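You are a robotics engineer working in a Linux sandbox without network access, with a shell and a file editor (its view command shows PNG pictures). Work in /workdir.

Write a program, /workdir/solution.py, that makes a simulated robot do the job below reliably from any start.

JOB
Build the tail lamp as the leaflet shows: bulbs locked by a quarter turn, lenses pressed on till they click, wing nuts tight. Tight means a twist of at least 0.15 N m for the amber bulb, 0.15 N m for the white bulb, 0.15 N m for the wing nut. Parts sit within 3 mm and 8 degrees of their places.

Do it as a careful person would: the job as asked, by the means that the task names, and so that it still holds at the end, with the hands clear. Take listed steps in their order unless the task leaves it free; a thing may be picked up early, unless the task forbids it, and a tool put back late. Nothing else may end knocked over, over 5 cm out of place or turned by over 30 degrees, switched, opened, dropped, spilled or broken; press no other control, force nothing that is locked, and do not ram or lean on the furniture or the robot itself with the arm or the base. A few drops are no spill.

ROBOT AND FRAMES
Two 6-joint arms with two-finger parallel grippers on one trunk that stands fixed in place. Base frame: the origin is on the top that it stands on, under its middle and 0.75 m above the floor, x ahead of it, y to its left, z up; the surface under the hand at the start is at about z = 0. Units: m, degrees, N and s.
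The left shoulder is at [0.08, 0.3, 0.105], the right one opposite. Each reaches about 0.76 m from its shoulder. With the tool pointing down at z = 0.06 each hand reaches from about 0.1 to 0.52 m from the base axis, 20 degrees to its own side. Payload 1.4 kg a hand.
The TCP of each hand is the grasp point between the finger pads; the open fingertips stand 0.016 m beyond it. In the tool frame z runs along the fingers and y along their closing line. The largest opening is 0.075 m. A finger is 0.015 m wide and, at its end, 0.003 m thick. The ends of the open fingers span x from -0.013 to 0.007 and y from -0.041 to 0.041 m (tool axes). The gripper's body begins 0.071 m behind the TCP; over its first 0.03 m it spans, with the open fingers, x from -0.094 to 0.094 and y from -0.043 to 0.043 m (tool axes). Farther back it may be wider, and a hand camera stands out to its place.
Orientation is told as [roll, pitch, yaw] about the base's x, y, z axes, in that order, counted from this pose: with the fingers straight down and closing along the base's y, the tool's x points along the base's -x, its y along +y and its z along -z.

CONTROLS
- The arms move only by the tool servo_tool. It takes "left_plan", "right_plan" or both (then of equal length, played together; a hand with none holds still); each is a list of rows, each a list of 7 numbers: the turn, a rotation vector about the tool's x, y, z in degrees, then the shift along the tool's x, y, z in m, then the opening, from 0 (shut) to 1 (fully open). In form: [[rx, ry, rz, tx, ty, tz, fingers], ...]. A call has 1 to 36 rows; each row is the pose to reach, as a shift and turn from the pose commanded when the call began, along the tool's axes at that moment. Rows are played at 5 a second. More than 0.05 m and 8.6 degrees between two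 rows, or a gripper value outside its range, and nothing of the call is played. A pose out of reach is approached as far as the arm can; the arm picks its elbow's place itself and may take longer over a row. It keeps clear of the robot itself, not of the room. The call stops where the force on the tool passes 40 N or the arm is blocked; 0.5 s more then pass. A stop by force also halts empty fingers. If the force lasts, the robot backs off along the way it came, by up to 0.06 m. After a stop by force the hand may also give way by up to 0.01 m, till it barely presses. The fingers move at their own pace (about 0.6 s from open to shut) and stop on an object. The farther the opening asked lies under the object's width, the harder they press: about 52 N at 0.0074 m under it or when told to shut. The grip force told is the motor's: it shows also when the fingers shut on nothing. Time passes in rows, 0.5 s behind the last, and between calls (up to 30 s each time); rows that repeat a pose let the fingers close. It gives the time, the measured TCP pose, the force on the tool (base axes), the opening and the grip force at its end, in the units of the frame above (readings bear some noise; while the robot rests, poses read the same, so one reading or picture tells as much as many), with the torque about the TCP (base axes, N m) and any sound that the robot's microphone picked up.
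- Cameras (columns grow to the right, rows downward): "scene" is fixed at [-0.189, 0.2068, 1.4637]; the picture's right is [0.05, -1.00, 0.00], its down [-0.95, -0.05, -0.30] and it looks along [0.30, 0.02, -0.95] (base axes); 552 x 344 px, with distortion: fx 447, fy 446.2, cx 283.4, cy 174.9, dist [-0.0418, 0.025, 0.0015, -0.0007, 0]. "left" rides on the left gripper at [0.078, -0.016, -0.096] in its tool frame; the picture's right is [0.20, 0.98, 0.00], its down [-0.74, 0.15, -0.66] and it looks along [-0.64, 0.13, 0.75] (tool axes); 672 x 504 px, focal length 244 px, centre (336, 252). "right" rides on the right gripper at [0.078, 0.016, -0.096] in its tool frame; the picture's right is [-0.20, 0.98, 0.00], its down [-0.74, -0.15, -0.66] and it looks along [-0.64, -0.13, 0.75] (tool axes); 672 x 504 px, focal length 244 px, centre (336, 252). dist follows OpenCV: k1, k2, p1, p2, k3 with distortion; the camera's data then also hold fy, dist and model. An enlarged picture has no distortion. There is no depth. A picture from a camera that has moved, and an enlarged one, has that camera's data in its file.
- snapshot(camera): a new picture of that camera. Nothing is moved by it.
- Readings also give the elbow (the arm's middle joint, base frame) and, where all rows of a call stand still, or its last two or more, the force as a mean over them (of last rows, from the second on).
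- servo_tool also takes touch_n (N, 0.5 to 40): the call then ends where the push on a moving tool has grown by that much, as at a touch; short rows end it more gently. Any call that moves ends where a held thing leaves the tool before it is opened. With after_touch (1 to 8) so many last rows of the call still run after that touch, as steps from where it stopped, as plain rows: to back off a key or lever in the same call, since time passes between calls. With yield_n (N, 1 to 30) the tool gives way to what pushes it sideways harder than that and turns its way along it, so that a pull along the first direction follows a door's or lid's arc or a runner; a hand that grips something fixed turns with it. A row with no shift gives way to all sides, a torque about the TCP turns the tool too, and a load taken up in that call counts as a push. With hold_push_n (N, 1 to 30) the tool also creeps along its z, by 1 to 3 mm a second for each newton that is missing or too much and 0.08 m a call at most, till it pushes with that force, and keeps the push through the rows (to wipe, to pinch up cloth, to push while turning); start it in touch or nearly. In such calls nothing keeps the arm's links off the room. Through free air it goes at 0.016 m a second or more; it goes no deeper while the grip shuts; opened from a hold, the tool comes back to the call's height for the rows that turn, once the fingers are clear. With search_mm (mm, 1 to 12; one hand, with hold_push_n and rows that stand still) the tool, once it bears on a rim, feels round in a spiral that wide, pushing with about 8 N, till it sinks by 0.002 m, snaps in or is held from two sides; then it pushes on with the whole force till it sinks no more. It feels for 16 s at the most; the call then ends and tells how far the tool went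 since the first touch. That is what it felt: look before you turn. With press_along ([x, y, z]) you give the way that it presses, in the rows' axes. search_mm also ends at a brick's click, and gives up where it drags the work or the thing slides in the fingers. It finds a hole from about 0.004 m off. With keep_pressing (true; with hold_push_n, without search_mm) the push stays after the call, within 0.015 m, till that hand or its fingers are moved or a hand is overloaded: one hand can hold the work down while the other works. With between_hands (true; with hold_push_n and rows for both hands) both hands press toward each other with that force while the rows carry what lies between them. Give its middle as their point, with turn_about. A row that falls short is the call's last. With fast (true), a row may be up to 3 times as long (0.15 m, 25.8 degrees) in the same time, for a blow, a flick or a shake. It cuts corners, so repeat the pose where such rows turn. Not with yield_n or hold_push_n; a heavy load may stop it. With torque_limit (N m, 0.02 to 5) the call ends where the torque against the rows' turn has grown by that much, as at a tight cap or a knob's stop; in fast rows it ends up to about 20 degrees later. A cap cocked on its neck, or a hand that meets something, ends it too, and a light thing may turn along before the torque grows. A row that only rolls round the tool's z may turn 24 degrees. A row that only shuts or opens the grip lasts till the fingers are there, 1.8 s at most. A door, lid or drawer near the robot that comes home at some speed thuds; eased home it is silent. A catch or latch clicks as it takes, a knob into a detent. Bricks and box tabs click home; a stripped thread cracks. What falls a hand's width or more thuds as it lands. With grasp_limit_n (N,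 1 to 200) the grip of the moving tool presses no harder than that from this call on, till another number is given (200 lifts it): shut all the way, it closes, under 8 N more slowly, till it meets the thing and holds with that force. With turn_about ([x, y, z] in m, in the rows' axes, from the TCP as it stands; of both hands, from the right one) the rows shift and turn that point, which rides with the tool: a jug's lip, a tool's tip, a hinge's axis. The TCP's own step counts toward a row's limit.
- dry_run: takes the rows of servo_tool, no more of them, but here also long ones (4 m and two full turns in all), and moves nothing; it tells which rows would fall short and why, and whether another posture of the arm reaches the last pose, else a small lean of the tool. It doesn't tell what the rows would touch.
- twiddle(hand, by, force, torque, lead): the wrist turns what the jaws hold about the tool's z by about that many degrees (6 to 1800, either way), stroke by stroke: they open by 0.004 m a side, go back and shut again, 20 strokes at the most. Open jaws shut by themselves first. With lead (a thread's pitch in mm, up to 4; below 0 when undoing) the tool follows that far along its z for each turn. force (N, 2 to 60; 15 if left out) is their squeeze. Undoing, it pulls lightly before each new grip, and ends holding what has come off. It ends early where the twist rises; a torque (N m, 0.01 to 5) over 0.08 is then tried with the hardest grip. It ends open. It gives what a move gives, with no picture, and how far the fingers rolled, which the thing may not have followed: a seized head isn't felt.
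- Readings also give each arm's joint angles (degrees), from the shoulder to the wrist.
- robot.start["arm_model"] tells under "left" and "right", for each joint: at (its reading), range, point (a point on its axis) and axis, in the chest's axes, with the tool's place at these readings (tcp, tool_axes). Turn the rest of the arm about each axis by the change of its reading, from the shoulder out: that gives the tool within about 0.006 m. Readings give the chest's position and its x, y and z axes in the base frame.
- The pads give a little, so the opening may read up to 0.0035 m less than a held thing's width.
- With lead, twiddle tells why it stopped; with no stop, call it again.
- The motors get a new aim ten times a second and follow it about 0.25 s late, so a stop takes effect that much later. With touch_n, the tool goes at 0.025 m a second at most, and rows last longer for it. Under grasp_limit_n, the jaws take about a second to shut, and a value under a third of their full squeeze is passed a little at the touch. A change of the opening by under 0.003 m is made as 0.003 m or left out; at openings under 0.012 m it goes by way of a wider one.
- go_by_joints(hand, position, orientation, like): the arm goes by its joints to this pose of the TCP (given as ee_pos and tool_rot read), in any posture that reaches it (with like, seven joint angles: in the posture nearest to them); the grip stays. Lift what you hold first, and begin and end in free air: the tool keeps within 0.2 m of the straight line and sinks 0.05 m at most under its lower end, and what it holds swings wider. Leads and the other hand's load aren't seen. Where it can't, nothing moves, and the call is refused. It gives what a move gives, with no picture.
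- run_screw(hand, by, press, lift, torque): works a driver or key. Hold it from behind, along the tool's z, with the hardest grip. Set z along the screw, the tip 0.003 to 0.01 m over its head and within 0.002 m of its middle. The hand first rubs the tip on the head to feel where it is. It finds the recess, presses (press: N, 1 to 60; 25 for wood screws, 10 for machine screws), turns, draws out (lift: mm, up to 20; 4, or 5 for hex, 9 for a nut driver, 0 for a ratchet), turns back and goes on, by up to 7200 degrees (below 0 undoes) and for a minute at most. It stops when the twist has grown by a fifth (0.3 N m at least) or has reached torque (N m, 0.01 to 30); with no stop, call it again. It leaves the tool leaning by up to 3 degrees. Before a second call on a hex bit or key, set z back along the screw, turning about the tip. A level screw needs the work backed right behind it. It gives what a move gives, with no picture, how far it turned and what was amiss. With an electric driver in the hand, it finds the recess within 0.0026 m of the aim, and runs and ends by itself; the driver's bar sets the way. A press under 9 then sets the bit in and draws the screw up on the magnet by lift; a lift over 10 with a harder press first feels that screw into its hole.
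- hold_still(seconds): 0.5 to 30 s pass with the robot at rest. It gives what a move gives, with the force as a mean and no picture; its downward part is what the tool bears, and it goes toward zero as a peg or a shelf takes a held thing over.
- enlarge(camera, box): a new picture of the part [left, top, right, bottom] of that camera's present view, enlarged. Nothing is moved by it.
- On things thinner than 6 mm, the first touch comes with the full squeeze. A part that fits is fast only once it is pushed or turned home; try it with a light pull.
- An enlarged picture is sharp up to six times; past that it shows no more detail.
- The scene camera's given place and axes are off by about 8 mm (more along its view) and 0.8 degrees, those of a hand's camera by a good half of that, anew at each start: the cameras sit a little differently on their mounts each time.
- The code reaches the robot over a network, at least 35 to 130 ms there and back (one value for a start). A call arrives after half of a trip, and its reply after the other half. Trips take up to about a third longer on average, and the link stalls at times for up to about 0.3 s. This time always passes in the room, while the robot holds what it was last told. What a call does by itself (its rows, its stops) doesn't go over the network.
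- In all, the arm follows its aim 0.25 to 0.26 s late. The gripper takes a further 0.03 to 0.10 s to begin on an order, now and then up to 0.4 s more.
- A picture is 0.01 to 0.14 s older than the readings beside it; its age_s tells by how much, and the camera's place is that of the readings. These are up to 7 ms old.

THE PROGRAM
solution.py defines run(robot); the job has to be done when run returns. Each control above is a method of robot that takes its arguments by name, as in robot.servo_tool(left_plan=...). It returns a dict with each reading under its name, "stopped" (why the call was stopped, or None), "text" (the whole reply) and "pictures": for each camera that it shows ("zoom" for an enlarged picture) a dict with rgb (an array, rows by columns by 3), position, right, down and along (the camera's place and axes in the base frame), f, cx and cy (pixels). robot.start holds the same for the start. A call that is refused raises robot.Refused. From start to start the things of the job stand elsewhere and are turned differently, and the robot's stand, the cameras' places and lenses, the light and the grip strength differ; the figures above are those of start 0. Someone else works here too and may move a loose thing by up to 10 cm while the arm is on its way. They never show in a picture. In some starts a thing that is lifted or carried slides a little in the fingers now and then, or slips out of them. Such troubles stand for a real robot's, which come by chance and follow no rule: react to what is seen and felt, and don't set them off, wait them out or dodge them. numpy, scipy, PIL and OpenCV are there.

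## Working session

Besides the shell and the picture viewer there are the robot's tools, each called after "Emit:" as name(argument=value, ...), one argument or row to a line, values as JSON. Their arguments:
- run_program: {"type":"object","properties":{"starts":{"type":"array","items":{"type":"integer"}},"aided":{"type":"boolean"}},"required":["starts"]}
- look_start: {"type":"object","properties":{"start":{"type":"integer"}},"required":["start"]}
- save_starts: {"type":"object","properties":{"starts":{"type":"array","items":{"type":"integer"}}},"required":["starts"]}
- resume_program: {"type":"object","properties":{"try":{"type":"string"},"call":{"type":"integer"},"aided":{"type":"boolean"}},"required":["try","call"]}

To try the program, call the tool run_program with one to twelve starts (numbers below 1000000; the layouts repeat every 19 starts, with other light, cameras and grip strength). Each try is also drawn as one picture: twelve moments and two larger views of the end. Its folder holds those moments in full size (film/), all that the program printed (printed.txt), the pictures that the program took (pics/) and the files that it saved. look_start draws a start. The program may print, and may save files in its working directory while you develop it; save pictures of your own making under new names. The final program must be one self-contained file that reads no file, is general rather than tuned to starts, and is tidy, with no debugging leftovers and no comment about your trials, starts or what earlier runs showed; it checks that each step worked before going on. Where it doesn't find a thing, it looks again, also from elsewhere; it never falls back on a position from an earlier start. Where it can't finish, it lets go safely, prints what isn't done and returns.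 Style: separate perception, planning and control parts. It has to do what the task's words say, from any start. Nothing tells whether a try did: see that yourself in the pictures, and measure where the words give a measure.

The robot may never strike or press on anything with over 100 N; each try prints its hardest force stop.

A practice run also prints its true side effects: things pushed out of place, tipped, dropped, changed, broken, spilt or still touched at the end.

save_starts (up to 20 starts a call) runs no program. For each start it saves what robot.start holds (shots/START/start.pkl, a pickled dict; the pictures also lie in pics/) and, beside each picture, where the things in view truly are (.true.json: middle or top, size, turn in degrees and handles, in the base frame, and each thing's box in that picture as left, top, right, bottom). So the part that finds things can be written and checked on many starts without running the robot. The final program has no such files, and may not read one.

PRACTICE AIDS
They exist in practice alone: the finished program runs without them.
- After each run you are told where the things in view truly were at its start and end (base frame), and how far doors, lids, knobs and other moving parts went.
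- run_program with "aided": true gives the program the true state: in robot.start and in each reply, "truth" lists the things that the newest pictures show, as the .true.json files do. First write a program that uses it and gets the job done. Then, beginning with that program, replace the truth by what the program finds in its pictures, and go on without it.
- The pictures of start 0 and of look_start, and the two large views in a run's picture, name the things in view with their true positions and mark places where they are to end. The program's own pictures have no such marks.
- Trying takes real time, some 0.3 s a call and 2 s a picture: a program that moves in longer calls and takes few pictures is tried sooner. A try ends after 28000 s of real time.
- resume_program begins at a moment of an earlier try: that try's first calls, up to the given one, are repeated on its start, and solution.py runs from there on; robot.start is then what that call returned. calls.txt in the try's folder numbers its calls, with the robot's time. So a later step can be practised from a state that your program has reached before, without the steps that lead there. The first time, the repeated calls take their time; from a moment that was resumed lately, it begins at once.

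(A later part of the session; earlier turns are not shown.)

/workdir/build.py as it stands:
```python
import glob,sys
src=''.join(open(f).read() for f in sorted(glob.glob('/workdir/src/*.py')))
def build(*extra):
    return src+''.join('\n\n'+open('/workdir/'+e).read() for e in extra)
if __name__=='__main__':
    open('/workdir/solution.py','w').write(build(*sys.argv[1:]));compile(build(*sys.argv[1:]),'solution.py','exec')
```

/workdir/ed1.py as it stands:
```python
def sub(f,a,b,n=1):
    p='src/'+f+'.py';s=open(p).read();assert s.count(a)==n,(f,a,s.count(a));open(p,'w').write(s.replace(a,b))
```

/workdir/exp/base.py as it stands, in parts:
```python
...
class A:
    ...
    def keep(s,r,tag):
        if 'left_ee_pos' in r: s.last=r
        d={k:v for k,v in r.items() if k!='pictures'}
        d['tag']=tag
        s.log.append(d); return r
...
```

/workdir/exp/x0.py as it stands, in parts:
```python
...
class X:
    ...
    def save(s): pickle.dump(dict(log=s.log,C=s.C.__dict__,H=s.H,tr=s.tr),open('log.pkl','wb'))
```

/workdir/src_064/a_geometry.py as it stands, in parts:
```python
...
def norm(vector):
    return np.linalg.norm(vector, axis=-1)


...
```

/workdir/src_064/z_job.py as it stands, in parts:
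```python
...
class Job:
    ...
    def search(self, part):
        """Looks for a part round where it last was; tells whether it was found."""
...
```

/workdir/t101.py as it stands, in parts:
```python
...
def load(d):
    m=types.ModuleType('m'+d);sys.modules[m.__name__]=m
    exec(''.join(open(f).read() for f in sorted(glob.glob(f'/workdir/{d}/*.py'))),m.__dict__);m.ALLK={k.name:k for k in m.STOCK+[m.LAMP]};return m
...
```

View /workdir/runs/064_start56/film.png

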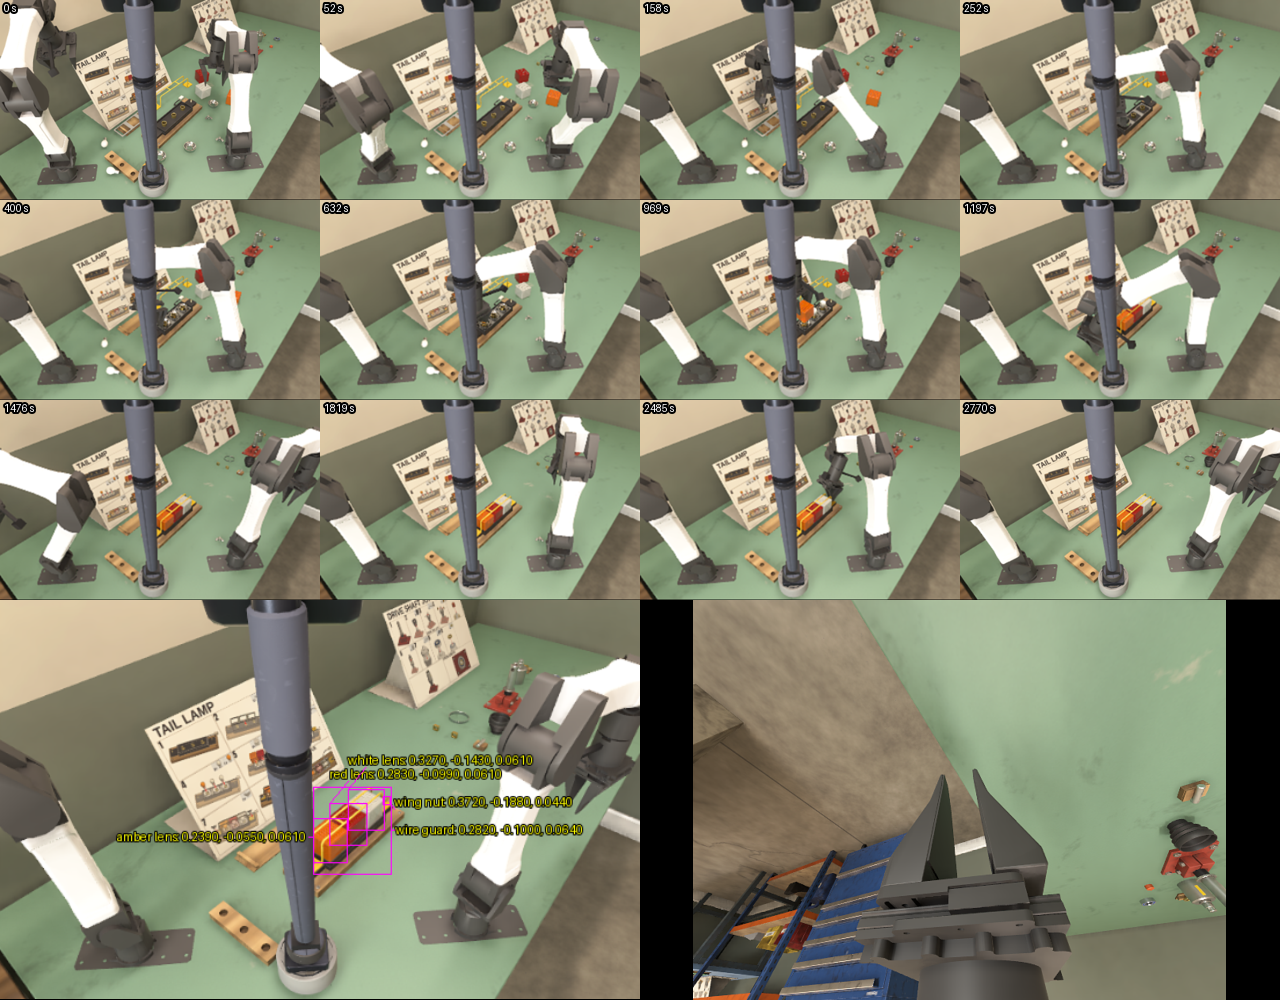

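Emit:
run_program(
  starts=[118,119,120,121,123,124,125,126,127,128],
)

```text
start 118: the program ran to its end; ended at 1964 s after 1226 calls; force stops 0; side effects: none; picture: runs/065_start118/film.png
truly, at the start (base frame, m): lens seal middle [0.455, 0.195, 0.014], turned -90.0 degrees; reflector middle [0.376, 0.28, 0.007], turned 146.0 degrees; reflector middle [0.111, 0.023, 0.007], turned 127.0 degrees; reflector middle [0.169, 0.102, 0.007], turned 70.0 degrees; wire guard middle [0.445, -0.063, 0.032], turned -96.0 degrees; amber bulb middle [0.193, 0.227, 0.011], turned 152.0 degrees; white bulb middle [0.33, 0.375, 0.027], turned -90.0 degrees; white bulb middle [0.441, 0.396, 0.011], turned 93.0 degrees; amber lens middle [0.231, -0.156, 0.026], turned 92.0 degrees; red lens middle [0.44, -0.288, 0.026], turned -5.0 degrees; white lens middle [0.342, -0.177, 0.026], turned -115.0 degrees; wing nut middle [0.226, -0.054, 0.007], turned -28.0 degrees; wing nut middle [0.153, -0.153, 0.007], turned -46.0 degrees; slider block middle [0.42, -0.445, 0.009], turned -90.0 degrees; slider block middle [0.36, -0.445, 0.009], turned -90.0 degrees; cross pin middle [0.281, -0.445, 0.015], turned -90.0 degrees
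truly, at the end (base frame, m): lens seal middle [0.329, 0.08, 0.033], turned -90.0 degrees; wire guard middle [0.33, 0.079, 0.064], turned -90.0 degrees; amber lens middle [0.33, 0.142, 0.061], turned -180.0 degrees; red lens middle [0.33, 0.08, 0.061], turned 90.0 degrees; white lens middle [0.33, 0.018, 0.061], turned -90.0 degrees; wing nut middle [0.33, 0.206, 0.044], turned 45.0 degrees; wing nut middle [0.33, -0.046, 0.044], turned -88.0 degrees; rubber boot middle [0.28, -0.55, 0.025], turned -90.0 degrees; cross pin middle [0.281, -0.445, 0.015], turned -90.0 degrees; slider block middle [0.36, -0.445, 0.009], turned -90.0 degrees; boot band middle [0.4, -0.545, 0.005], turned -90.0 degrees; slider block middle [0.42, -0.445, 0.009], turned -90.0 degrees
The tail lamp is built.

start 119: the program ran to its end; ended at 2022 s after 1248 calls; force stops 0; side effects: none; picture: runs/065_start119/film.png
truly, at the start (base frame, m): lens seal middle [0.454, 0.209, 0.014], turned -91.0 degrees; reflector middle [0.165, 0.123, 0.007], turned 87.0 degrees; reflector middle [0.321, 0.507, 0.007], turned 5.0 degrees; wire guard middle [0.499, -0.256, 0.032], turned -96.0 degrees; amber bulb middle [0.201, 0.439, 0.011], turned 83.0 degrees; white bulb middle [0.331, 0.327, 0.011], turned -69.0 degrees; white bulb middle [0.412, 0.445, 0.011], turned -20.0 degrees; amber lens middle [0.106, -0.08, 0.026], turned 150.0 degrees; red lens middle [0.267, -0.345, 0.026], turned -17.0 degrees; white lens middle [0.335, -0.126, 0.026], turned -98.0 degrees; wing nut middle [0.238, 0.017, 0.007], turned 139.0 degrees; wing nut middle [0.184, 0.039, 0.007], turned -133.0 degrees; slider block middle [0.42, -0.445, 0.009], turned -90.0 degrees; slider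 block middle [0.36, -0.445, 0.009], turned -90.0 degrees; cross pin middle [0.281, -0.445, 0.015], turned -90.0 degrees; tail lamp leaflet middle [0.606, 0.178, 0.133], turned -92.0 degrees
truly, at the end (base frame, m): lens seal middle [0.329, 0.081, 0.034], turned -90.0 degrees; wire guard middle [0.33, 0.079, 0.064], turned 90.0 degrees; amber lens middle [0.33, 0.142, 0.061], turned -90.0 degrees; red lens middle [0.33, 0.08, 0.061], turned 90.0 degrees; white lens middle [0.33, 0.018, 0.061], turned 0.0 degrees; wing nut middle [0.33, -0.046, 0.044], turned 8.0 degrees; wing nut middle [0.33, 0.206, 0.044], turned -135.0 degrees; rubber boot middle [0.28, -0.55, 0.025], turned -90.0 degrees; cross pin middle [0.281, -0.445, 0.015], turned -90.0 degrees; slider block middle [0.36, -0.445, 0.009], turned -90.0 degrees; boot band middle [0.4, -0.545, 0.005], turned -90.0 degrees; slider block middle [0.42, -0.445, 0.009], turned -90.0 degrees
The tail lamp is built.

start 120: the program ran to its end; ended at 2218 s after 1334 calls; force stops 0; side effects: none; picture: runs/065_start120/film.png
truly, at the start (base frame, m): lens seal middle [0.279, 0.154, 0.014], turned -44.0 degrees; reflector middle [0.205, 0.304, 0.007], turned 47.0 degrees; reflector middle [0.437, 0.021, 0.007], turned 30.0 degrees; wire guard middle [0.457, -0.113, 0.032], turned 133.0 degrees; amber bulb middle [0.136, -0.013, 0.011], turned -55.0 degrees; white bulb middle [0.081, 0.046, 0.011], turned -99.0 degrees; white bulb middle [0.218, 0.122, 0.011], turned 6.0 degrees; amber lens middle [0.414, -0.343, 0.026], turned 131.0 degrees; red lens middle [0.653, -0.192, 0.026], turned 149.0 degrees; white lens middle [0.445, -0.23, 0.026], turned -165.0 degrees; wing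 nut middle [0.219, -0.154, 0.007], turned -22.0 degrees; wing nut middle [0.291, -0.182, 0.007], turned -167.0 degrees; tail lamp leaflet middle [0.488, 0.177, 0.133], turned -45.0 degrees; slider block middle [0.675, -0.378, 0.009], turned -45.0 degrees; slider block middle [0.718, -0.336, 0.009], turned -45.0 degrees; rubber boot middle [0.693, -0.509, 0.025], turned -45.0 degrees
truly, at the end (base frame, m): lens seal middle [0.282, -0.028, 0.034], turned 135.0 degrees; reflector middle [0.239, 0.015, 0.039], turned -159.0 degrees; wire guard middle [0.282, -0.028, 0.064], turned 135.0 degrees; amber bulb middle [0.239, 0.016, 0.057], turned 132.0 degrees; white bulb middle [0.327, -0.072, 0.057], turned 105.0 degrees; amber lens middle [0.239, 0.016, 0.061], turned -135.0 degrees; red lens middle [0.283, -0.028, 0.061], turned -135.0 degrees; white lens middle [0.327, -0.072, 0.061], turned 135.0 degrees; wing nut middle [0.194, 0.061, 0.044], turned 106.0 degrees; wing nut middle [0.372, -0.117, 0.044], turned -70.0 degrees
The tail lamp is built.

start 121: the program ran to its end; ended at 1791 s after 1104 calls; force stops 0; side effects: none; picture: runs/065_start121/film.png
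truly, at the start (base frame, m): lens seal middle [0.455, 0.195, 0.014], turned -90.0 degrees; reflector middle [0.116, 0.034, 0.007], turned 160.0 degrees; reflector middle [0.447, 0.422, 0.007], turned 177.0 degrees; reflector middle [0.231, 0.116, 0.007], turned -135.0 degrees; wire guard middle [0.445, -0.126, 0.032], turned -96.0 degrees; amber bulb middle [0.182, 0.231, 0.011], turned 108.0 degrees; white bulb middle [0.189, 0.436, 0.011], turned -171.0 degrees; white bulb middle [0.329, 0.272, 0.011], turned -81.0 degrees; amber lens middle [0.075, -0.112, 0.026], turned 111.0 degrees; red lens middle [0.339, -0.215, 0.026], turned -20.0 degrees; white lens middle [0.193, -0.099, 0.026], turned -58.0 degrees; wing nut middle [0.198, 0.045, 0.007], turned 175.0 degrees; wing nut middle [0.178, -0.028, 0.007], turned 22.0 degrees; slider block middle [0.42, -0.445, 0.009], turned -90.0 degrees; slider block middle [0.36, -0.445, 0.009], turned -90.0 degrees; cross pin middle [0.281, -0.445, 0.015], turned -90.0 degrees
truly, at the end (base frame, m): lens seal middle [0.329, 0.081, 0.034], turned -90.0 degrees; wire guard middle [0.329, 0.08, 0.064], turned 90.0 degrees; amber lens middle [0.33, 0.142, 0.061], turned 90.0 degrees; red lens middle [0.33, 0.08, 0.061], turned 90.0 degrees; white lens middle [0.33, 0.018, 0.061], turned -90.0 degrees; wing nut middle [0.33, -0.046, 0.044], turned -86.0 degrees; rubber boot middle [0.28, -0.55, 0.025], turned -90.0 degrees; cross pin middle [0.281, -0.445, 0.015], turned -90.0 degrees; slider block middle [0.36, -0.445, 0.009], turned -90.0 degrees; boot band middle [0.4, -0.545, 0.005], turned -90.0 degrees; slider block middle [0.42, -0.445, 0.009], turned -90.0 degrees
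The tail lamp is built.

start 123: the program ran to its end; ended at 2398 s after 1401 calls; force stops 0; side effects: none; picture: runs/065_start123/film.png
truly, at the start (base frame, m): lens seal middle [0.455, 0.395, 0.014], turned -90.0 degrees; reflector middle [0.399, 0.69, 0.007], turned 41.0 degrees; reflector middle [0.376, 0.495, 0.007], turned -3.0 degrees; reflector middle [0.217, 0.545, 0.007], turned 52.0 degrees; wire guard middle [0.423, 0.004, 0.032], turned 86.0 degrees; amber bulb middle [0.137, 0.389, 0.011], turned -91.0 degrees; white bulb middle [0.28, 0.656, 0.011], turned 135.0 degrees; white bulb middle [0.417, 0.558, 0.011], turned 177.0 degrees; amber lens middle [0.066, 0.157, 0.026], turned -98.0 degrees; red lens middle [0.306, -0.107, 0.026], turned -66.0 degrees; wing nut middle [0.223, 0.058, 0.007], turned -34.0 degrees; slider block middle [0.42, -0.245, 0.009], turned -90.0 degrees; boot band middle [0.4, -0.345, 0.005], turned -90.0 degrees; slider block middle [0.36, -0.245, 0.009], turned -90.0 degrees; rubber boot middle [0.28, -0.35, 0.025], turned -90.0 degrees; cross pin middle [0.281, -0.245, 0.015], turned -90.0 degrees
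truly, at the end (base frame, m): lens seal middle [0.329, 0.28, 0.034], turned -90.0 degrees; wire guard middle [0.329, 0.28, 0.064], turned 90.0 degrees; amber lens middle [0.33, 0.342, 0.061], turned 0.0 degrees; red lens middle [0.33, 0.28, 0.061], turned -90.0 degrees; white lens middle [0.33, 0.218, 0.061], turned -90.0 degrees; wing nut middle [0.33, 0.154, 0.044], turned -112.0 degrees; rubber boot middle [0.28, -0.35, 0.025], turned -90.0 degrees; striped drive cup middle [0.37, -0.695, 0.04], turned -90.0 degrees; boot band middle [0.4, -0.345, 0.005], turned -90.0 degrees; cross pin middle [0.281, -0.245, 0.015], turned -90.0 degrees; stub bearing middle [0.275, -0.79, 0.006], turned -90.0 degrees; slider block middle [0.36, -0.245, 0.009], turned -90.0 degrees; slider block middle [0.42, -0.245, 0.009], turned -90.0 degrees; drive shaft leaflet middle [0.619, -0.52, 0.133], turned -90.0 degrees
The tail lamp is built.

start 124: the program ran to its end; ended at 2051 s after 1217 calls; force stops 0; side effects: none; picture: runs/065_start124/film.png
truly, at the start (base frame, m): lens seal middle [0.455, -0.005, 0.014], turned -90.0 degrees; reflector middle [0.11, -0.025, 0.007], turned 73.0 degrees; reflector middle [0.462, 0.148, 0.007], turned 5.0 degrees; reflector middle [0.205, 0.067, 0.007], turned -129.0 degrees; wire guard middle [0.457, -0.313, 0.032], turned 99.0 degrees; amber bulb middle [0.348, 0.321, 0.011], turned 102.0 degrees; white bulb middle [0.334, 0.073, 0.011], turned -90.0 degrees; white bulb middle [0.413, 0.21, 0.011], turned -93.0 degrees; red lens middle [0.324, -0.44, 0.026], turned -126.0 degrees; white lens middle [0.357, -0.344, 0.026], turned -74.0 degrees; wing nut middle [0.231, -0.058, 0.007], turned 161.0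 degrees; wing nut middle [0.144, -0.194, 0.007], turned 100.0 degrees; tail lamp leaflet middle [0.613, -0.058, 0.133], turned -89.0 degrees; slider block middle [0.42, -0.645, 0.009], turned -90.0 degrees; slider block middle [0.36, -0.645, 0.009], turned -90.0 degrees
truly, at the end (base frame, m): lens seal middle [0.329, -0.12, 0.034], turned -90.0 degrees; wire guard middle [0.33, -0.119, 0.064], turned 90.0 degrees; amber lens middle [0.33, -0.058, 0.061], turned 180.0 degrees; red lens middle [0.33, -0.12, 0.061], turned 0.0 degrees; white lens middle [0.33, -0.182, 0.061], turned 0.0 degrees; wing nut middle [0.33, 0.006, 0.044], turned -135.0 degrees; wing nut middle [0.33, -0.246, 0.044], turned -84.0 degrees; cross pin middle [0.281, -0.645, 0.015], turned -90.0 degrees; slider block middle [0.36, -0.645, 0.009], turned -90.0 degrees; rubber boot middle [0.28, -0.75, 0.025], turned -90.0 degrees; pressure plate middle [0.265, 0.745, 0.01], turned -90.0 degrees; slider block middle [0.42, -0.645, 0.009], turned -90.0 degrees; boot band middle [0.4, -0.745, 0.005], turned -90.0 degrees
The tail lamp is built.

start 125: the program ran to its end; ended at 2122 s after 1333 calls; force stops 0; side effects: none; picture: runs/065_start125/film.png
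truly, at the start (base frame, m): lens seal middle [0.455, 0.195, 0.014], turned -90.0 degrees; reflector middle [0.326, 0.26, 0.007], turned 97.0 degrees; reflector middle [0.229, 0.433, 0.007], turned 13.0 degrees; reflector middle [0.187, 0.14, 0.007], turned 63.0 degrees; wire guard middle [0.531, -0.208, 0.032], turned 168.0 degrees; amber bulb middle [0.138, 0.261, 0.011], turned 140.0 degrees; white bulb middle [0.307, 0.337, 0.011], turned -162.0 degrees; white bulb middle [0.36, 0.32, 0.011], turned -103.0 degrees; amber lens middle [0.22, -0.274, 0.026], turned -137.0 degrees; red lens middle [0.454, -0.337, 0.026], turned 20.0 degrees; white lens middle [0.245, -0.175, 0.026], turned -14.0 degrees; wing nut middle [0.201, 0.002, 0.007], turned -16.0 degrees; slider block middle [0.42, -0.445, 0.009], turned -90.0 degrees; slider block middle [0.36, -0.445, 0.009], turned -90.0 degrees; cross pin middle [0.281, -0.445, 0.015], turned -90.0 degrees; boot band middle [0.4, -0.545, 0.005], turned -90.0 degrees
truly, at the end (base frame, m): lens seal middle [0.329, 0.081, 0.034], turned -90.0 degrees; wire guard middle [0.33, 0.079, 0.064], turned -90.0 degrees; amber lens middle [0.33, 0.142, 0.061], turned 90.0 degrees; red lens middle [0.33, 0.08, 0.061], turned 90.0 degrees; white lens middle [0.33, 0.018, 0.061], turned 0.0 degrees; wing nut middle [0.33, -0.046, 0.044], turned -82.0 degrees; rubber boot middle [0.28, -0.55, 0.025], turned -90.0 degrees; cross pin middle [0.281, -0.445, 0.015], turned -90.0 degrees; slider block middle [0.36, -0.445, 0.009], turned -90.0 degrees; boot band middle [0.4, -0.545, 0.005], turned -90.0 degrees; slider block middle [0.42, -0.445, 0.009], turned -90.0 degrees
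The tail lamp is built.

start 126: the program ran to its end; ended at 2094 s after 1235 calls; force stops 0; side effects: none; picture: runs/065_start126/film.png
truly, at the start (base frame, m): lens seal middle [0.455, 0.195, 0.014], turned -90.0 degrees; reflector middle [0.221, 0.251, 0.007], turned 155.0 degrees; reflector middle [0.387, 0.481, 0.007], turned 69.0 degrees; reflector middle [0.145, 0.06, 0.007], turned -150.0 degrees; wire guard middle [0.471, -0.115, 0.032], turned -89.0 degrees; amber bulb middle [0.274, 0.375, 0.027], turned -90.0 degrees; white bulb middle [0.329, 0.242, 0.011], turned -41.0 degrees; white bulb middle [0.341, 0.328, 0.011], turned 106.0 degrees; amber lens middle [0.057, -0.126, 0.026], turned -135.0 degrees; red lens middle [0.272, -0.268, 0.026], turned -14.0 degrees; white lens middle [0.327, -0.17, 0.026], turned -91.0 degrees; wing nut middle [0.236, 0.136, 0.007], turned 109.0 degrees; wing nut middle [0.217, -0.044, 0.007], turned 168.0 degrees; slider block middle [0.42, -0.445, 0.009], turned -90.0 degrees; slider block middle [0.36, -0.445, 0.009], turned -90.0 degrees; cross pin middle [0.281, -0.445, 0.015], turned -90.0 degrees
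truly, at the end (base frame, m): lens seal middle [0.329, 0.08, 0.034], turned -90.0 degrees; wire guard middle [0.329, 0.081, 0.064], turned 90.0 degrees; amber lens middle [0.33, 0.142, 0.061], turned -90.0 degrees; red lens middle [0.33, 0.08, 0.061], turned 90.0 degrees; white lens middle [0.33, 0.018, 0.061], turned 0.0 degrees; wing nut middle [0.33, -0.046, 0.044], turned -86.0 degrees; wing nut middle [0.33, 0.206, 0.044], turned -132.0 degrees; rubber boot middle [0.28, -0.55, 0.025], turned -90.0 degrees; cross pin middle [0.281, -0.445, 0.015], turned -90.0 degrees; slider block middle [0.36, -0.445, 0.009], turned -90.0 degrees; boot band middle [0.4, -0.545, 0.005], turned -90.0 degrees; slider block middle [0.42, -0.445, 0.009], turned -90.0 degrees; striped drive cup middle [0.37, -0.895, 0.04], turned -90.0 degrees
The tail lamp is built.

start 127: the program ran to its end; ended at 2233 s after 1326 calls; force stops 0; side effects: none; picture: runs/065_start127/film.png
truly, at the start (base frame, m): lens seal middle [0.455, -0.005, 0.014], turned -90.0 degrees; reflector middle [0.227, 0.035, 0.007], turned -147.0 degrees; reflector middle [0.505, 0.234, 0.007], turned 65.0 degrees; reflector middle [0.19, -0.06, 0.007], turned -78.0 degrees; wire guard middle [0.412, -0.271, 0.032], turned -101.0 degrees; amber bulb middle [0.338, 0.297, 0.011], turned 37.0 degrees; white bulb middle [0.336, 0.214, 0.011], turned 165.0 degrees; white bulb middle [0.438, 0.142, 0.011], turned -56.0 degrees; amber lens middle [0.275, -0.445, 0.026], turned -48.0 degrees; red lens middle [0.454, -0.471, 0.026], turned -54.0 degrees; white lens middle [0.217, -0.338, 0.026], turned 89.0 degrees; wing nut middle [0.179, -0.155, 0.007], turned 115.0 degrees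; wing nut middle [0.101, -0.152, 0.007], turned -105.0 degrees; tail lamp leaflet middle [0.61, -0.131, 0.133], turned -92.0 degrees; slider block middle [0.42, -0.645, 0.009], turned -90.0 degrees
truly, at the end (base frame, m): wire guard middle [0.33, -0.121, 0.064], turned -90.0 degrees; amber lens middle [0.33, -0.058, 0.061], turned 0.0 degrees; red lens middle [0.33, -0.12, 0.061], turned 90.0 degrees; white lens middle [0.33, -0.182, 0.061], turned -90.0 degrees; wing nut middle [0.33, 0.006, 0.044], turned 92.0 degrees; wing nut middle [0.33, -0.246, 0.044], turned -90.0 degrees; slider block middle [0.36, -0.645, 0.009], turned -90.0 degrees; rubber boot middle [0.28, -0.75, 0.025], turned -90.0 degrees; slider block middle [0.42, -0.645, 0.009], turned -90.0 degrees; boot band middle [0.4, -0.745, 0.005], turned -90.0 degrees
The tail lamp is built.

start 128: the program ran to its end; ended at 1884 s after 1160 calls; force stops 0; side effects: none; picture: runs/065_start128/film.png
truly, at the start (base frame, m): lens seal middle [0.455, 0.095, 0.014], turned -90.0 degrees; reflector middle [0.194, 0.026, 0.007], turned -50.0 degrees; reflector middle [0.289, 0.192, 0.007], turned 96.0 degrees; reflector middle [0.46, 0.285, 0.007], turned -150.0 degrees; wire guard middle [0.436, -0.162, 0.032], turned -81.0 degrees; amber bulb middle [0.122, 0.036, 0.011], turned -65.0 degrees; white bulb middle [0.225, 0.117, 0.011], turned -138.0 degrees; white bulb middle [0.386, 0.275, 0.027], turned -90.0 degrees; amber lens middle [0.186, -0.291, 0.026], turned -136.0 degrees; red lens middle [0.35, -0.409, 0.026], turned -77.0 degrees; white lens middle [0.342, -0.247, 0.026], turned 85.0 degrees; wing nut middle [0.177, -0.109, 0.007], turned -136.0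 degrees; wing nut middle [0.233, -0.088, 0.007], turned 167.0 degrees; slider block middle [0.42, -0.545, 0.009], turned -90.0 degrees; slider block middle [0.36, -0.545, 0.009], turned -90.0 degrees; cross pin middle [0.281, -0.545, 0.015], turned -90.0 degrees
truly, at the end (base frame, m): lens seal middle [0.329, -0.019, 0.034], turned -90.0 degrees; wire guard middle [0.33, -0.019, 0.064], turned -90.0 degrees; amber lens middle [0.33, 0.042, 0.061], turned 0.0 degrees; red lens middle [0.33, -0.02, 0.061], turned 0.0 degrees; white lens middle [0.33, -0.082, 0.061], turned -180.0 degrees; wing nut middle [0.33, 0.106, 0.044], turned -133.0 degrees; wing nut middle [0.33, -0.146, 0.044], turned 107.0 degrees; cross pin middle [0.281, -0.545, 0.015], turned -90.0 degrees; rubber boot middle [0.28, -0.65, 0.025], turned -90.0 degrees; slider block middle [0.36, -0.545, 0.009], turned -90.0 degrees; slider block middle [0.42, -0.545, 0.009], turned -90.0 degrees; boot band middle [0.4, -0.645, 0.005], turned -90.0 degrees; pressure plate middle [0.265, 0.845, 0.01], turned -90.0 degrees
The tail lamp is built.
```

```bash
cd /workdir && ls runs/065_start121 runs/065_start121/film; ls runs/065_start121/pics | wc -l; ls runs/065_start121/pics | tail -6; tail -n 12 runs/065_start121/calls.txt | cut -c1-220; cat runs/065_start121/printed.txt | head
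```

```text
runs/065_start121:
calls.txt
film
film.png
pics
printed.txt
solution.py

runs/065_start121/film:
00_0s.png
01_50s.png
02_116s.png
03_187s.png
04_296s.png
05_454s.png
06_621s.png
07_850s.png
08_1051s.png
09_1297s.png
10_1517s.png
11_1791s.png
550
987_zoom.json
987_zoom.png
988_zoom.json
988_zoom.png
999_zoom.json
999_zoom.png
1093 1775.8 s servo_tool
1094 1775.9 s enlarge
1095 1776.1 s enlarge
1096 1777.8 s go_by_joints
1097 1778.8 s servo_tool
1098 1780.4 s servo_tool
1099 1781.5 s servo_tool
1100 1786.2 s servo_tool
1101 1787.5 s servo_tool
1102 1788.3 s go_by_joints
1103 1789.3 s servo_tool
1104 1790.6 s servo_tool
The tail lamp is built.
```

```bash
cd /workdir && for d in runs/065_start*; do echo $d $(grep -ic "thud\|left the tool\|slip\|crack\|fell" $d/calls.txt) $(grep -ic "refus" $d/calls.txt); done; cat runs/065_start*/calls.txt | sed 's/[0-9.-]\+/N/g' | cut -c1-90 | sort | uniq -c | sort -rn | head -20
```

```text
runs/065_start118 0 0
runs/065_start119 0 0
runs/065_start120 0 0
runs/065_start121 0 0
runs/065_start123 0 0
runs/065_start124 0 0
runs/065_start125 0 0
runs/065_start126 0 0
runs/065_start127 0 0
runs/065_start128 0 0
   9158 N N s servo_tool
   2286 N N s enlarge
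    838 N N s snapshot
    302 N N s go_by_joints
```

```bash
cd /workdir && cat src/z_job.py; sed -n 120,230p src/o_fitter.py
```

```text
# ======================================================================================
# The job
# ======================================================================================

class Job:
    PATIENCE, SEARCHES = 10, 2

    def __init__(self, robot):
        model, chest = robot.start["arm_model"], np.array(robot.start["chest position"])
        self.calibration = Calibration({side: (chest + model[side]["point"][0]) * (1, 1, 0) for side in SIDES})
        self.bench = Bench()
        self.arms = {side: Arm(robot, side, self.calibration) for side in SIDES}
        self.eyes = Eyes(robot, self.bench, self.calibration)
        self.scout = Scout(self.bench, self.calibration, self.eyes)
        self.planner = Planner(self.bench, self.calibration, self.arms)
        self.hands = Hands(self.arms, self.planner, self.eyes)
        self.fitter = Fitter(self.planner, self.eyes, self.hands)
        self.to_do = list(SEATS)

    # ---- looking

    def shoot(self, arm):
        return self.scout.shoot(arm, self.planner.other(arm))

    def sweep(self, lean=15 * DEG):
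        """Wide pictures of the whole table from both hands."""
        for arm in self.arms.values():
            arm.opening = FULL_OPENING
            self.hands.move(arm, perch(0, 0.17, 0.195, lean))
        return [self.shoot(arm) for arm in self.arms.values() for _ in self.hands.sweep(arm, lean)]

    def glance(self, point):
        """A wide picture from high over a point, if a hand can get there."""
        for arm in sorted(self.arms.values(), key=lambda arm: norm(arm.foot[:3, 3] - point)
                          - 0.2 * (arm.side in self.hands.working)):
            if self.hands.look_at(arm, point, distances=(0.13, 0.16, 0.2)):
                return [self.shoot(arm)]
        return []

    def survey(self):
        """Finds the housing and all that stands round it, and measures the arms against the housing."""
        shots = [self.shoot(arm) for arm in self.arms.values()] + self.sweep()
        for arm in self.arms.values():
            self.eyes.measure_fingertips(arm)
        if not self.scout.find_housing(shots):
            self.calibration.start_from(np.eye(4))
            shots += self.sweep(30 * DEG)
            if not self.scout.find_housing(shots):
                raise Trouble("the housing was not found")
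        self.scout.take_stock(shots)
        for arm in self.arms.values():
            for joints in self.planner.varied_outlooks(arm, EZ * FLOOR, 4):
                if self.hands.reaches(arm, joints):
                    self.eyes.anchor(arm, self.eyes.view(arm))

    def search(self, part):
        """Looks for a part round where it last was; tells whether it was found."""
        shots = []
        for corner in square(part.middle, 0.05)[[0, 2, 1, 3]]:
            shots += self.glance(np.r_[corner, 0.02])
            if len(shots) > 1 and self.scout.find_again(part, shots):
                return True
        return False

    def search_or_forget(self, part):
        if not self.search(part):
            self.bench.things.remove(part)

    def search_everywhere(self, kind):
        """Looks over the whole table again, ever more closely; tells whether all of a kind were found."""
        shots = self.sweep()
        self.scout.take_stock(shots)
        if kind in self.scout.missing():
            for x, y in itertools.product((0.25, 0.45), (-0.5, -0.25, 0, 0.25, 0.5)):
                shots += self.glance(apply(self.calibration.base, (x, y, 0.02)))
            self.scout.take_stock(shots)
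        if kind in self.scout.missing():
            self.scout.decoys, self.scout.thorough = [], True
            self.scout.take_stock(shots)
        return kind not in self.scout.missing()

    def examine(self, part, arm, move):
        """Looks closely at a part and its neighbours, with the hand turned as for the move if there is one."""
        if not self.hands.look_at(arm, part.middle, like=move and arm.joints_for(move.start)):
            return
        gone = self.scout.review(self.shoot(arm), part.middle)
        viewers = itertools.chain([arm], () if part in gone else self.viewpoints(part.middle, arm))
        seen = any(self.scout.make_out(viewer, part) for viewer in viewers)
        if not seen and part not in gone:
            self.scout.decoys.append(part)
        for thing in gone:
            if thing is not part:
                self.search(thing)
        if not seen:
            self.search_or_forget(part)

    def viewpoints(self, point, first=None):
        """Brings one hand after the other to different outlooks on a point, and yields the arm at each."""
        for arm in sorted(self.arms.values(), key=lambda arm: (arm is not first, norm(arm.foot[:3, 3] - point))):
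            for joints in self.planner.varied_outlooks(arm, point, 2):
                if self.hands.reaches(arm, joints):
                    yield arm

    def inspect(self, part, doubt, viewpoints):
        """The pose of a part in the housing from the first viewpoint that shows it; None if none does."""
        poses = (self.eyes.inspect(arm, part, doubt) for arm in viewpoints)
        return next((T for T in poses if T is not None), None)

    # ---- building

    def perform(self, move, seat):
        """Makes a move; a lens that it brings to its seat is pressed on in the same grip."""
        arm, part = move.arm, move.part
        if isinstance(move, Shove):
            self.hands.shove(move)
            return
        self.hands.take(move)
        if not move.final:
            self.hands.put_down(arm, move.target)
            return
        self.fitter.set_in(arm, seat, yaw_of(move.target))
        try:
            if part.kind in LENSES:
                self.fitter.press_till_snap(arm, arm.load.pose[:3, 3])
        finally:
            self.fitter.leave(arm, seat)

    def fasten(self, part, seat):
        """Presses or turns a part home as its kind needs, and checks that it sits there."""
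        arm = self.arms[min(self.hands.working)]
        if part.kind is SEAL:
            arm = self.fitter.press_seal(part)
        elif part.kind.turning_grasps:
            arm = self.fitter.tighten(part, seat)
            part.fast = part.pose[2, 3] < seat.home + 2 * MM
        elif part.kind in LENSES and not part.fast:
            arm = self.fitter.press_lens(part)
        part.pose = flat(0, seat.y, yaw_of(part.pose), seat.home)
        seen = self.inspect(part, 1.5 * MM, itertools.chain([arm], () if part.fast else self.viewpoints(part.middle)))
        if not (part.fast if seen is None else seat.holds(seen, 1.7 * MM, part.fast)):
            raise Trouble(f"the {part.kind.name} does not sit home in its place")

    def reconsider(self, part, seat):
        """After a mishap at a seat: a part that is not well in it counts as loose again, or as lost."""
        seen = self.inspect(part, 3 * MM, self.viewpoints(part.middle))
        if seen is not None and seat.holds(seen, seat.rest - seat.home + 2 * MM, part.fast):
            part.pose = flat(0, seat.y, yaw_of(seen), np.clip(seen[2, 3], seat.home, seat.rest))
            part.fast = part.fast and seen[2, 3] < seat.home + 2 * MM
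        elif part.fast:
            return
        elif seen is not None:
            part.pose, part.fitted = seen, False
        elif not self.search(part):
            self.bench.things.remove(part)
            if not self.search_everywhere(part.kind):
                self.bench.things.append(part)

    def recover(self, seat):
        """Gets the hands clear and empty after a mishap, and finds out where the parts are."""
        for arm in self.arms.values():
            lost = self.hands.back_off(arm) if arm.side in self.hands.working else None
            if lost and lost.kind is seat.kind and norm(lost.middle[:2] - (0, seat.y)) < 0.02:
                lost.pose, lost.fitted = flat(0, seat.y, yaw_of(lost.pose), seat.rest), True
            elif lost:
                lost.pose = shifted(lost.pose, -EZ * lost.pose[2, 3])
                self.search_or_forget(lost)
            elif arm.load:
                self.hands.put_down(arm, self.planner.stop_for(arm))
        if self.bench.part_in(seat):
            self.reconsider(self.bench.part_in(seat), seat)

    def fill(self, seat):
        """Works at a seat, planning anew after every look, move and mishap, till a part sits home in it."""
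        done, failed, examined, shaken, searches = [], [], [], False, 0
        for _ in range(50):
            move = None
            try:
                if shaken:
                    self.recover(seat)
                    examined, shaken = [], False
                if self.bench.part_in(seat):
                    self.fasten(self.bench.part_in(seat), seat)
                    return
                move = self.planner.next_move(seat, done, failed)
                looks = [(move.part, move.arm)] if move else itertools.product(self.bench.loose(seat.kind),
                                                                               self.arms.values())
                look = next((look for look in looks if look not in examined), None)
                if look:
                    examined.append(look)
                    self.examine(*look, move)
                elif move:
                    self.perform(move, seat)
                    done, examined = done + [move], []
                elif searches < self.SEARCHES:
                    searches += 1
                    self.search_everywhere(seat.kind)
                else:
                    break
            except Trouble:
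                failed, shaken = failed + [move], True
                if len(failed) >= self.PATIENCE:
                    raise
        raise Trouble(f"no way was found to bring the {seat.kind.name} to its place")

    def assemble(self):
        while self.to_do:
            self.fill(self.to_do[0])
            self.to_do.pop(0)

    def withdraw(self):
        """Puts down what a hand still holds and parks both arms."""
        for arm in sorted(self.arms.values(), key=lambda arm: arm.side not in self.hands.working):
            for _ in range(3):
                try:
                    self.hands.back_off(arm)
                    if arm.load:
                        self.hands.put_down(arm, self.planner.stop_for(arm))
                    self.hands.park(arm, self.planner.other(arm).joints)
                    break
                except Trouble as trouble:
                    print(f"The {arm.side} arm is not clear yet: {trouble}.")


def run(robot):
    job = Job(robot)
    try:
        job.survey()
        job.assemble()
        print("The tail lamp is built.")
    except Exception as trouble:
        print(f"Stopped: {trouble}. Not fitted: {', '.join(seat.kind.name for seat in job.to_do)}.")
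    finally:
        job.withdraw()
        self.press_till_snap(arm, EZ * FINGERTIP)
        arm.relax()
        self.hands.rise(arm, 0.02)
        part.fast = arm.snapped
        return arm

    def stroke(self, part, seat, wanted):
        """Turns a part clockwise in one grip; gives the arm, and whether the part stood tight from the start of it."""
        arm, tools = self.planner.stroke(part, wanted)
        grasp = part.kind.turning_grasps[0]
        arm.opening = grasp.opening
        self.hands.travel_to(arm, shifted(tools[0], EZ * Planner.LIFT))
        self.eyes.anchor(arm, self.eyes.view(arm, part.pose[:3, 3], 0.08))
        if part.kind.folds and abs(self.eyes.measure_heading(arm, part)) > 14 * DEG:
            return arm, False
        arm.glide(tools[0], 0.008)
        arm.settle(tools[0], tolerance=1.5 * MM, heading=3 * DEG, tries=2)
        self.hands.close_on(arm, part, grasp, 30)
        start, lead = arm.tool, self.PITCH[part.kind] / (2 * np.pi)
        path = [shifted(tool, (start - tools[0])[:3, 3] - EZ * (MM + lead * Planner.STEP * k))
                for k, tool in enumerate(tools)]
        try:
            arm.follow(arm.joints_for(np.array(path[1:])), free=False, torque_limit=self.STIFF)
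            stiff = arm.torque[2] > self.STIFF
        except Interrupted:
            stiff = True
        before, after = (np.arctan2(tool[1, 1], tool[0, 1]) for tool in (start, arm.tool))
        turned = (before - after + 0.5) % (2 * np.pi) - 0.5 - stiff * 30 * DEG
        tight = stiff and turned < 20 * DEG and self.resists(arm, part)
        part.pose = flat(0, seat.y, yaw_of(part.pose) - turned, max(seat.home, part.pose[2, 3] - lead * turned))
        arm.relax()
        arm.grip(grasp.opening)
        self.hands.rise(arm, Planner.LIFT)
        return arm, tight

    def resists(self, arm, part):
        """Whether a gripped part stands against some degrees more with the twist of a tight one."""
        axis, start = pose(part.pose[:3, 3]), arm.tool
        for degrees in (3, 6, 10, 14):
            arm.glide(axis @ flat(0, 0, -degrees * DEG) @ inv(axis) @ start, free=False, rest=2)
            if arm.torque[2] > self.TIGHT:
                return True
        return False

    def tighten(self, part, seat):
        """Turns a bulb or a nut, stroke by stroke, till it is tight; gives the arm that did it."""
        wanted, strokes = (180 * DEG, 50) if part.kind is NUT else (135 * DEG, 5)
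        for _ in range(strokes):
            arm, tight = self.stroke(part, seat, wanted)
            if tight:
                return arm
        raise Trouble(f"the {part.kind.name} does not get tight")
```

```bash
cd /workdir && cat > t102.py <<'E'
import glob,sys,re,numpy as np,cv2
from PIL import Image
ims=[]
for s in sys.argv[2:]:
    f=sorted(glob.glob(f'runs/{sys.argv[1]}_start{s}/pics/*.png'),key=lambda p:int(re.search(r'/(\d+)_',p.split('pics')[1]).group(1)))
    print(s,[x.split('/')[-1] for x in f[-8:]])
    for p in f[-5:]:
        im=cv2.resize(np.array(Image.open(p).convert('RGB')),(320,240));cv2.putText(im,f'{s}:'+p.split('/')[-1][:-4],(3,16),0,.55,(255,0,255),2);ims.append(im)
Image.fromarray(np.vstack([np.hstack(ims[i:i+5]) for i in range(0,len(ims),5)])).save('tmp/a.png')
E
python3 t102.py 065 121 123 125
```

```text
121 ['1113_zoom.png', '1114_zoom.png', '1129_zoom.png', '1130_zoom.png', '1145_zoom.png', '1146_zoom.png', '1157_zoom.png', '1158_zoom.png']
123 ['1422_zoom.png', '1423_zoom.png', '1435_zoom.png', '1436_zoom.png', '1448_zoom.png', '1449_zoom.png', '1460_zoom.png', '1461_zoom.png']
125 ['1354_zoom.png', '1355_zoom.png', '1366_zoom.png', '1367_zoom.png', '1378_zoom.png', '1379_zoom.png', '1390_zoom.png', '1391_zoom.png']
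```

View /workdir/tmp/a.png

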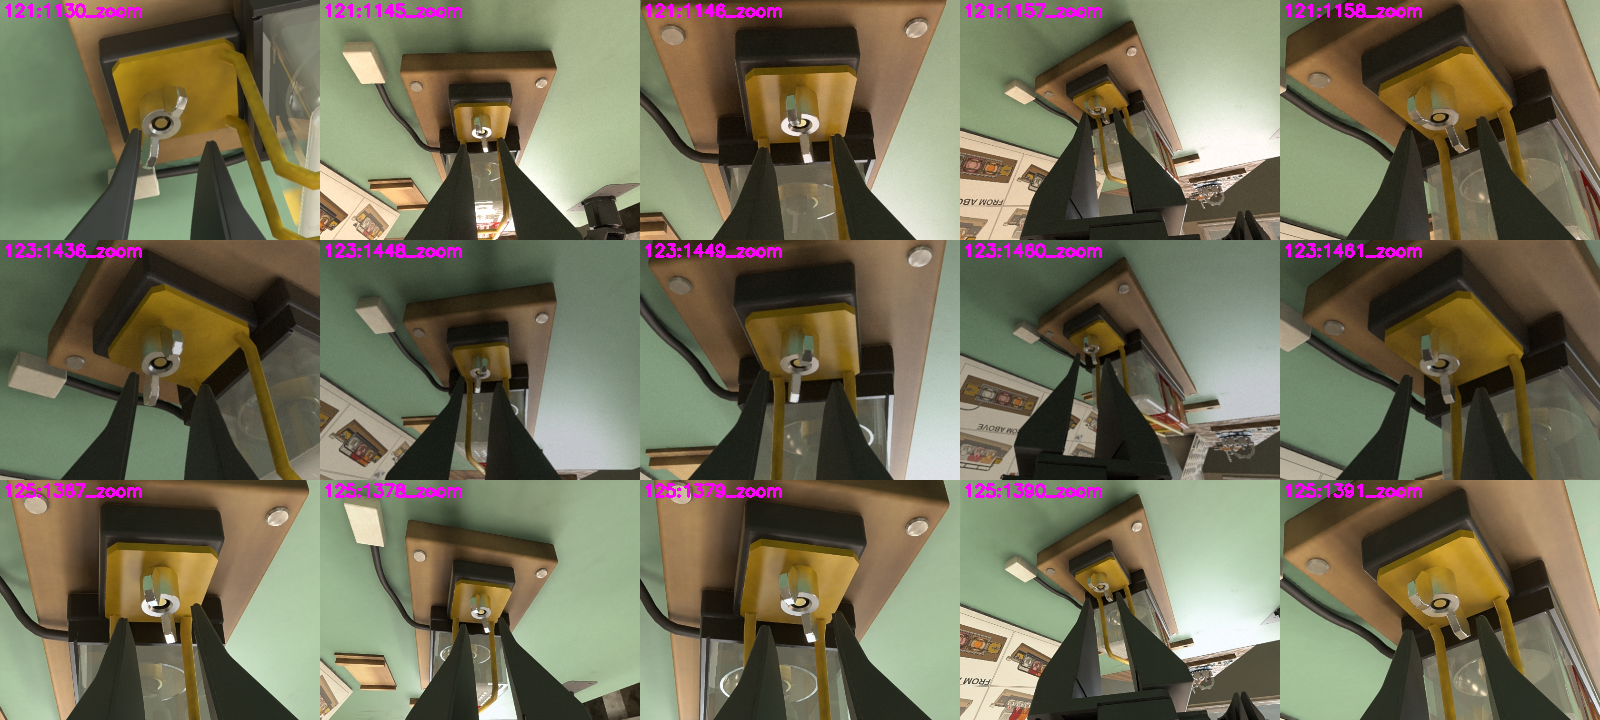

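```bash
cd /workdir && cat runs/065_start121/pics/1158_zoom.json | head -c 600; echo; cat > t103.py <<'E'
import glob,sys,re,json,numpy as np,cv2
from PIL import Image
ims=[]
for s,y in ((121,.206),(123,.406),(125,.206)):
    f=sorted(glob.glob(f'runs/065_start{s}/pics/*zoom.png'),key=lambda p:int(p.split('/')[-1].split('_')[0]));keep=[]
    for p in f:
        j=json.load(open(p[:-3]+'json'));d=np.array([.33,y,.044])-j['position'];r=np.linalg.norm(d)
        if r<.2 and np.dot(d,j['along'])/r>.96: keep.append(p)
    for p in keep[-5:]:
        im=cv2.resize(np.array(Image.open(p).convert('RGB')),(320,240));cv2.putText(im,f'{s}:'+p.split('/')[-1][:-4],(3,16),0,.55,(255,0,255),2);ims.append(im)
Image.fromarray(np.vstack([np.hstack(ims[i:i+5]) for i in range(0,len(ims),5)])).save('tmp/a.png')
E
python3 t103.py
```

```text
{"position": [0.2687, -0.1469, 0.1261], "right": [-0.8479, 0.5157, 0.1231], "down": [0.3015, 0.2779, 0.9121], "along": [0.4362, 0.8104, -0.3911], "f": 911.3, "cx": 343.5, "cy": 377.1, "age_s": 0.036}
```

View /workdir/tmp/a.png

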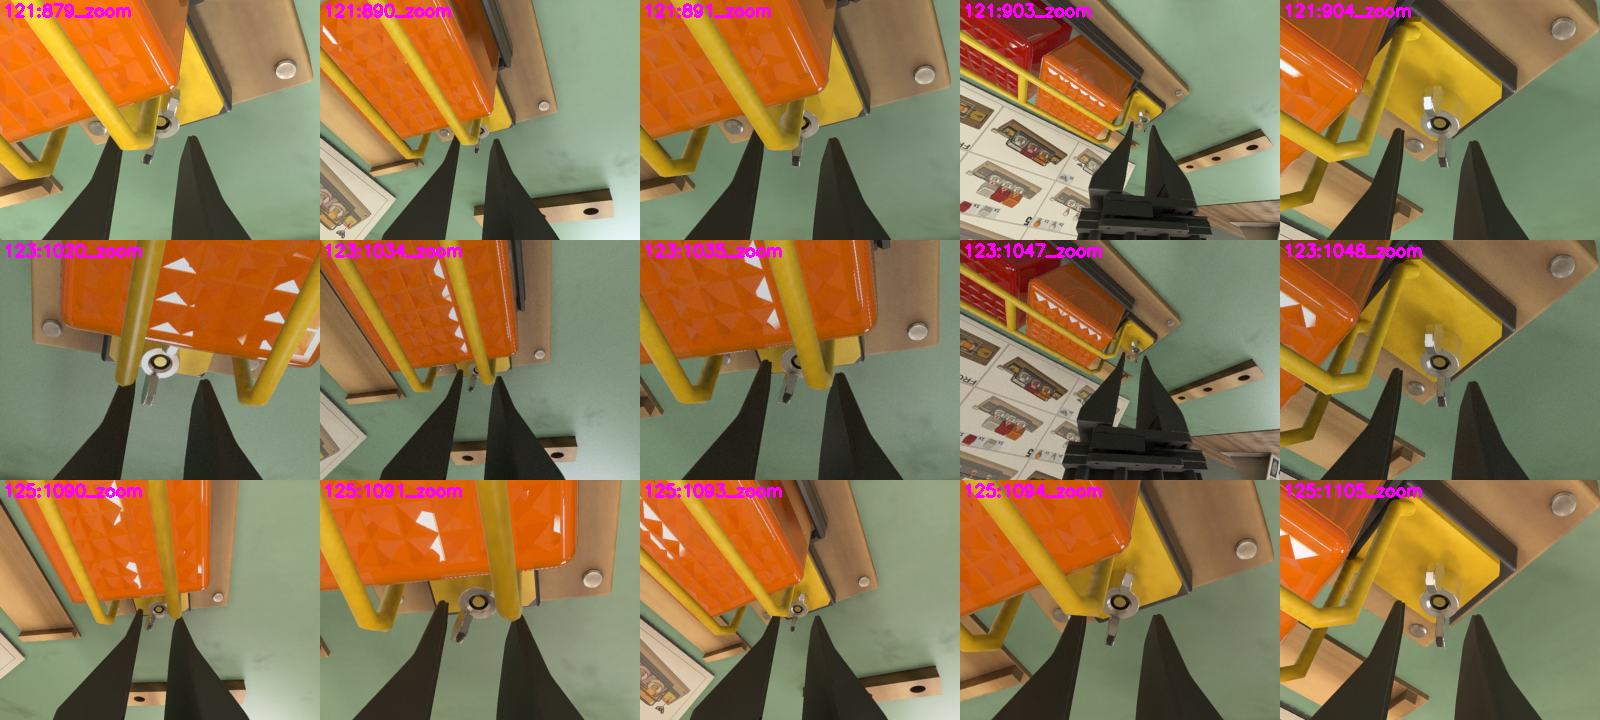

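```bash
cd /workdir && cp solution.py solution_065.py && cat > e21.py <<'E'
from ed1 import sub
sub('z_job','''            except Trouble:
                failed, shaken = failed + [move], True
''','''            except Trouble as trouble:
                print(f"Mishap at the {seat.kind.name}: {trouble}.")
                failed, shaken = failed + [move], True
''')
E
python3 e21.py && python3 build.py && diff solution_065.py solution.py; grep -n "raise Trouble\|raise Interrupted\|class Trouble\|class Interrupted\|raise Slip\|(Trouble)" solution.py | cut -c1-150; echo; grep -n "#" solution.py | grep -v "# ====\|# ----" | cut -c1-130; grep -n -i "truth\|debug\|todo\|start [0-9]\|earlier run\|layout" solution.py
```

```text
2782c2782,2783
<             except Trouble:
---
>             except Trouble as trouble:
>                 print(f"Mishap at the {seat.kind.name}: {trouble}.")
28:class Trouble(Exception):
1364:            raise Trouble("the table was not seen")
1601:class Blocked(Trouble):
1953:        raise Trouble(f"there is no room to put down the {load.part.kind.name}")
1961:            raise Trouble("no hand can get there")
1991:            raise Trouble(f"no hand can turn the {part.kind.name}")
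2031:class Interrupted(Trouble):
2136:                raise Trouble(str(refusal)) from refusal
2141:                raise Interrupted(reply["stopped"]) if reply["stopped"] else Trouble("the arm could not follow")
2186:                raise Trouble(f"the {self.side} hand met something")
2196:            raise Trouble("the way is out of reach")
2229:                raise Trouble("the arm is far from where it should be")
2285:            raise Trouble("the place is out of reach")
2316:            raise Trouble(f"the fingers closed to {width / MM:.0f} mm on the {part.kind.name}")
2327:            raise Trouble(f"the {part.kind.name} is not where it was")
2334:            raise Trouble(f"the fingers did not get down beside the {part.kind.name}")
2491:        raise Trouble(f"the {seat.kind.name} would not go in")
2581:        raise Trouble(f"the {part.kind.name} does not get tight")
2632:                raise Trouble("the housing was not found")
2724:            raise Trouble(f"the {part.kind.name} does not sit home in its place")
2787:        raise Trouble(f"no way was found to bring the {seat.kind.name} to its place")

18:# Geometry
117:# The arms' kinematics
186:# Solids: convex pieces for the pictures, blocks and balls for keeping clear
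321:# Models of the gripper, the station and the parts
326:# Cuts through a finger, in mm: height over its tip, least and greatest x, inner and outer face from the pad.
372:# The world is the housing's frame: origin on the table under its middle, y toward the amber end, z up.
401:# What the robot by itself keeps the guarded balls of a hand off.
569:    # On its side a nut may have one wing tip on the table, so the lowest corner of the pads goes there.
612:    approach: float  # clear over what is already there
613:    mouth: float  # where it can first catch on something
614:    rest: float  # set in
615:    home: float  # pressed or screwed down
616:    heading: float  # how exactly it has to be turned on the way in
617:    release: float  # the opening that lets go of it there
618:    pushes: tuple = (3, 6, 10)  # the forces that are tried to get it in
703:# Perception: fitting the outlines of solids to pictures
963:# Perception: where the arms, their cameras and the housing truly are
1083:# Perception: measuring with the hand cameras
1235:# Perception: finding things by their colours in wide pictures
1238:# Each tint's shade against the table's: the mean and the spread of the three measures, and how unusual it is.
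1246:# How much each tint speaks for a material.
1400:# Perception: what stands on the table
1403:# The plainest things are looked for first, since what is found no longer misleads the search for the rest.
1591:# Planning: keeping clear
1725:# Planning: grasps, and stops on the way where one grasp will not do
2028:# Control: one soft arm
2241:# Control: going, taking and putting down
2414:# Control: setting parts in, pressing them home and turning them tight
2421:    # Where a load is tried, along and across the camera's view; along it a picture tells least.
2585:# The job
```

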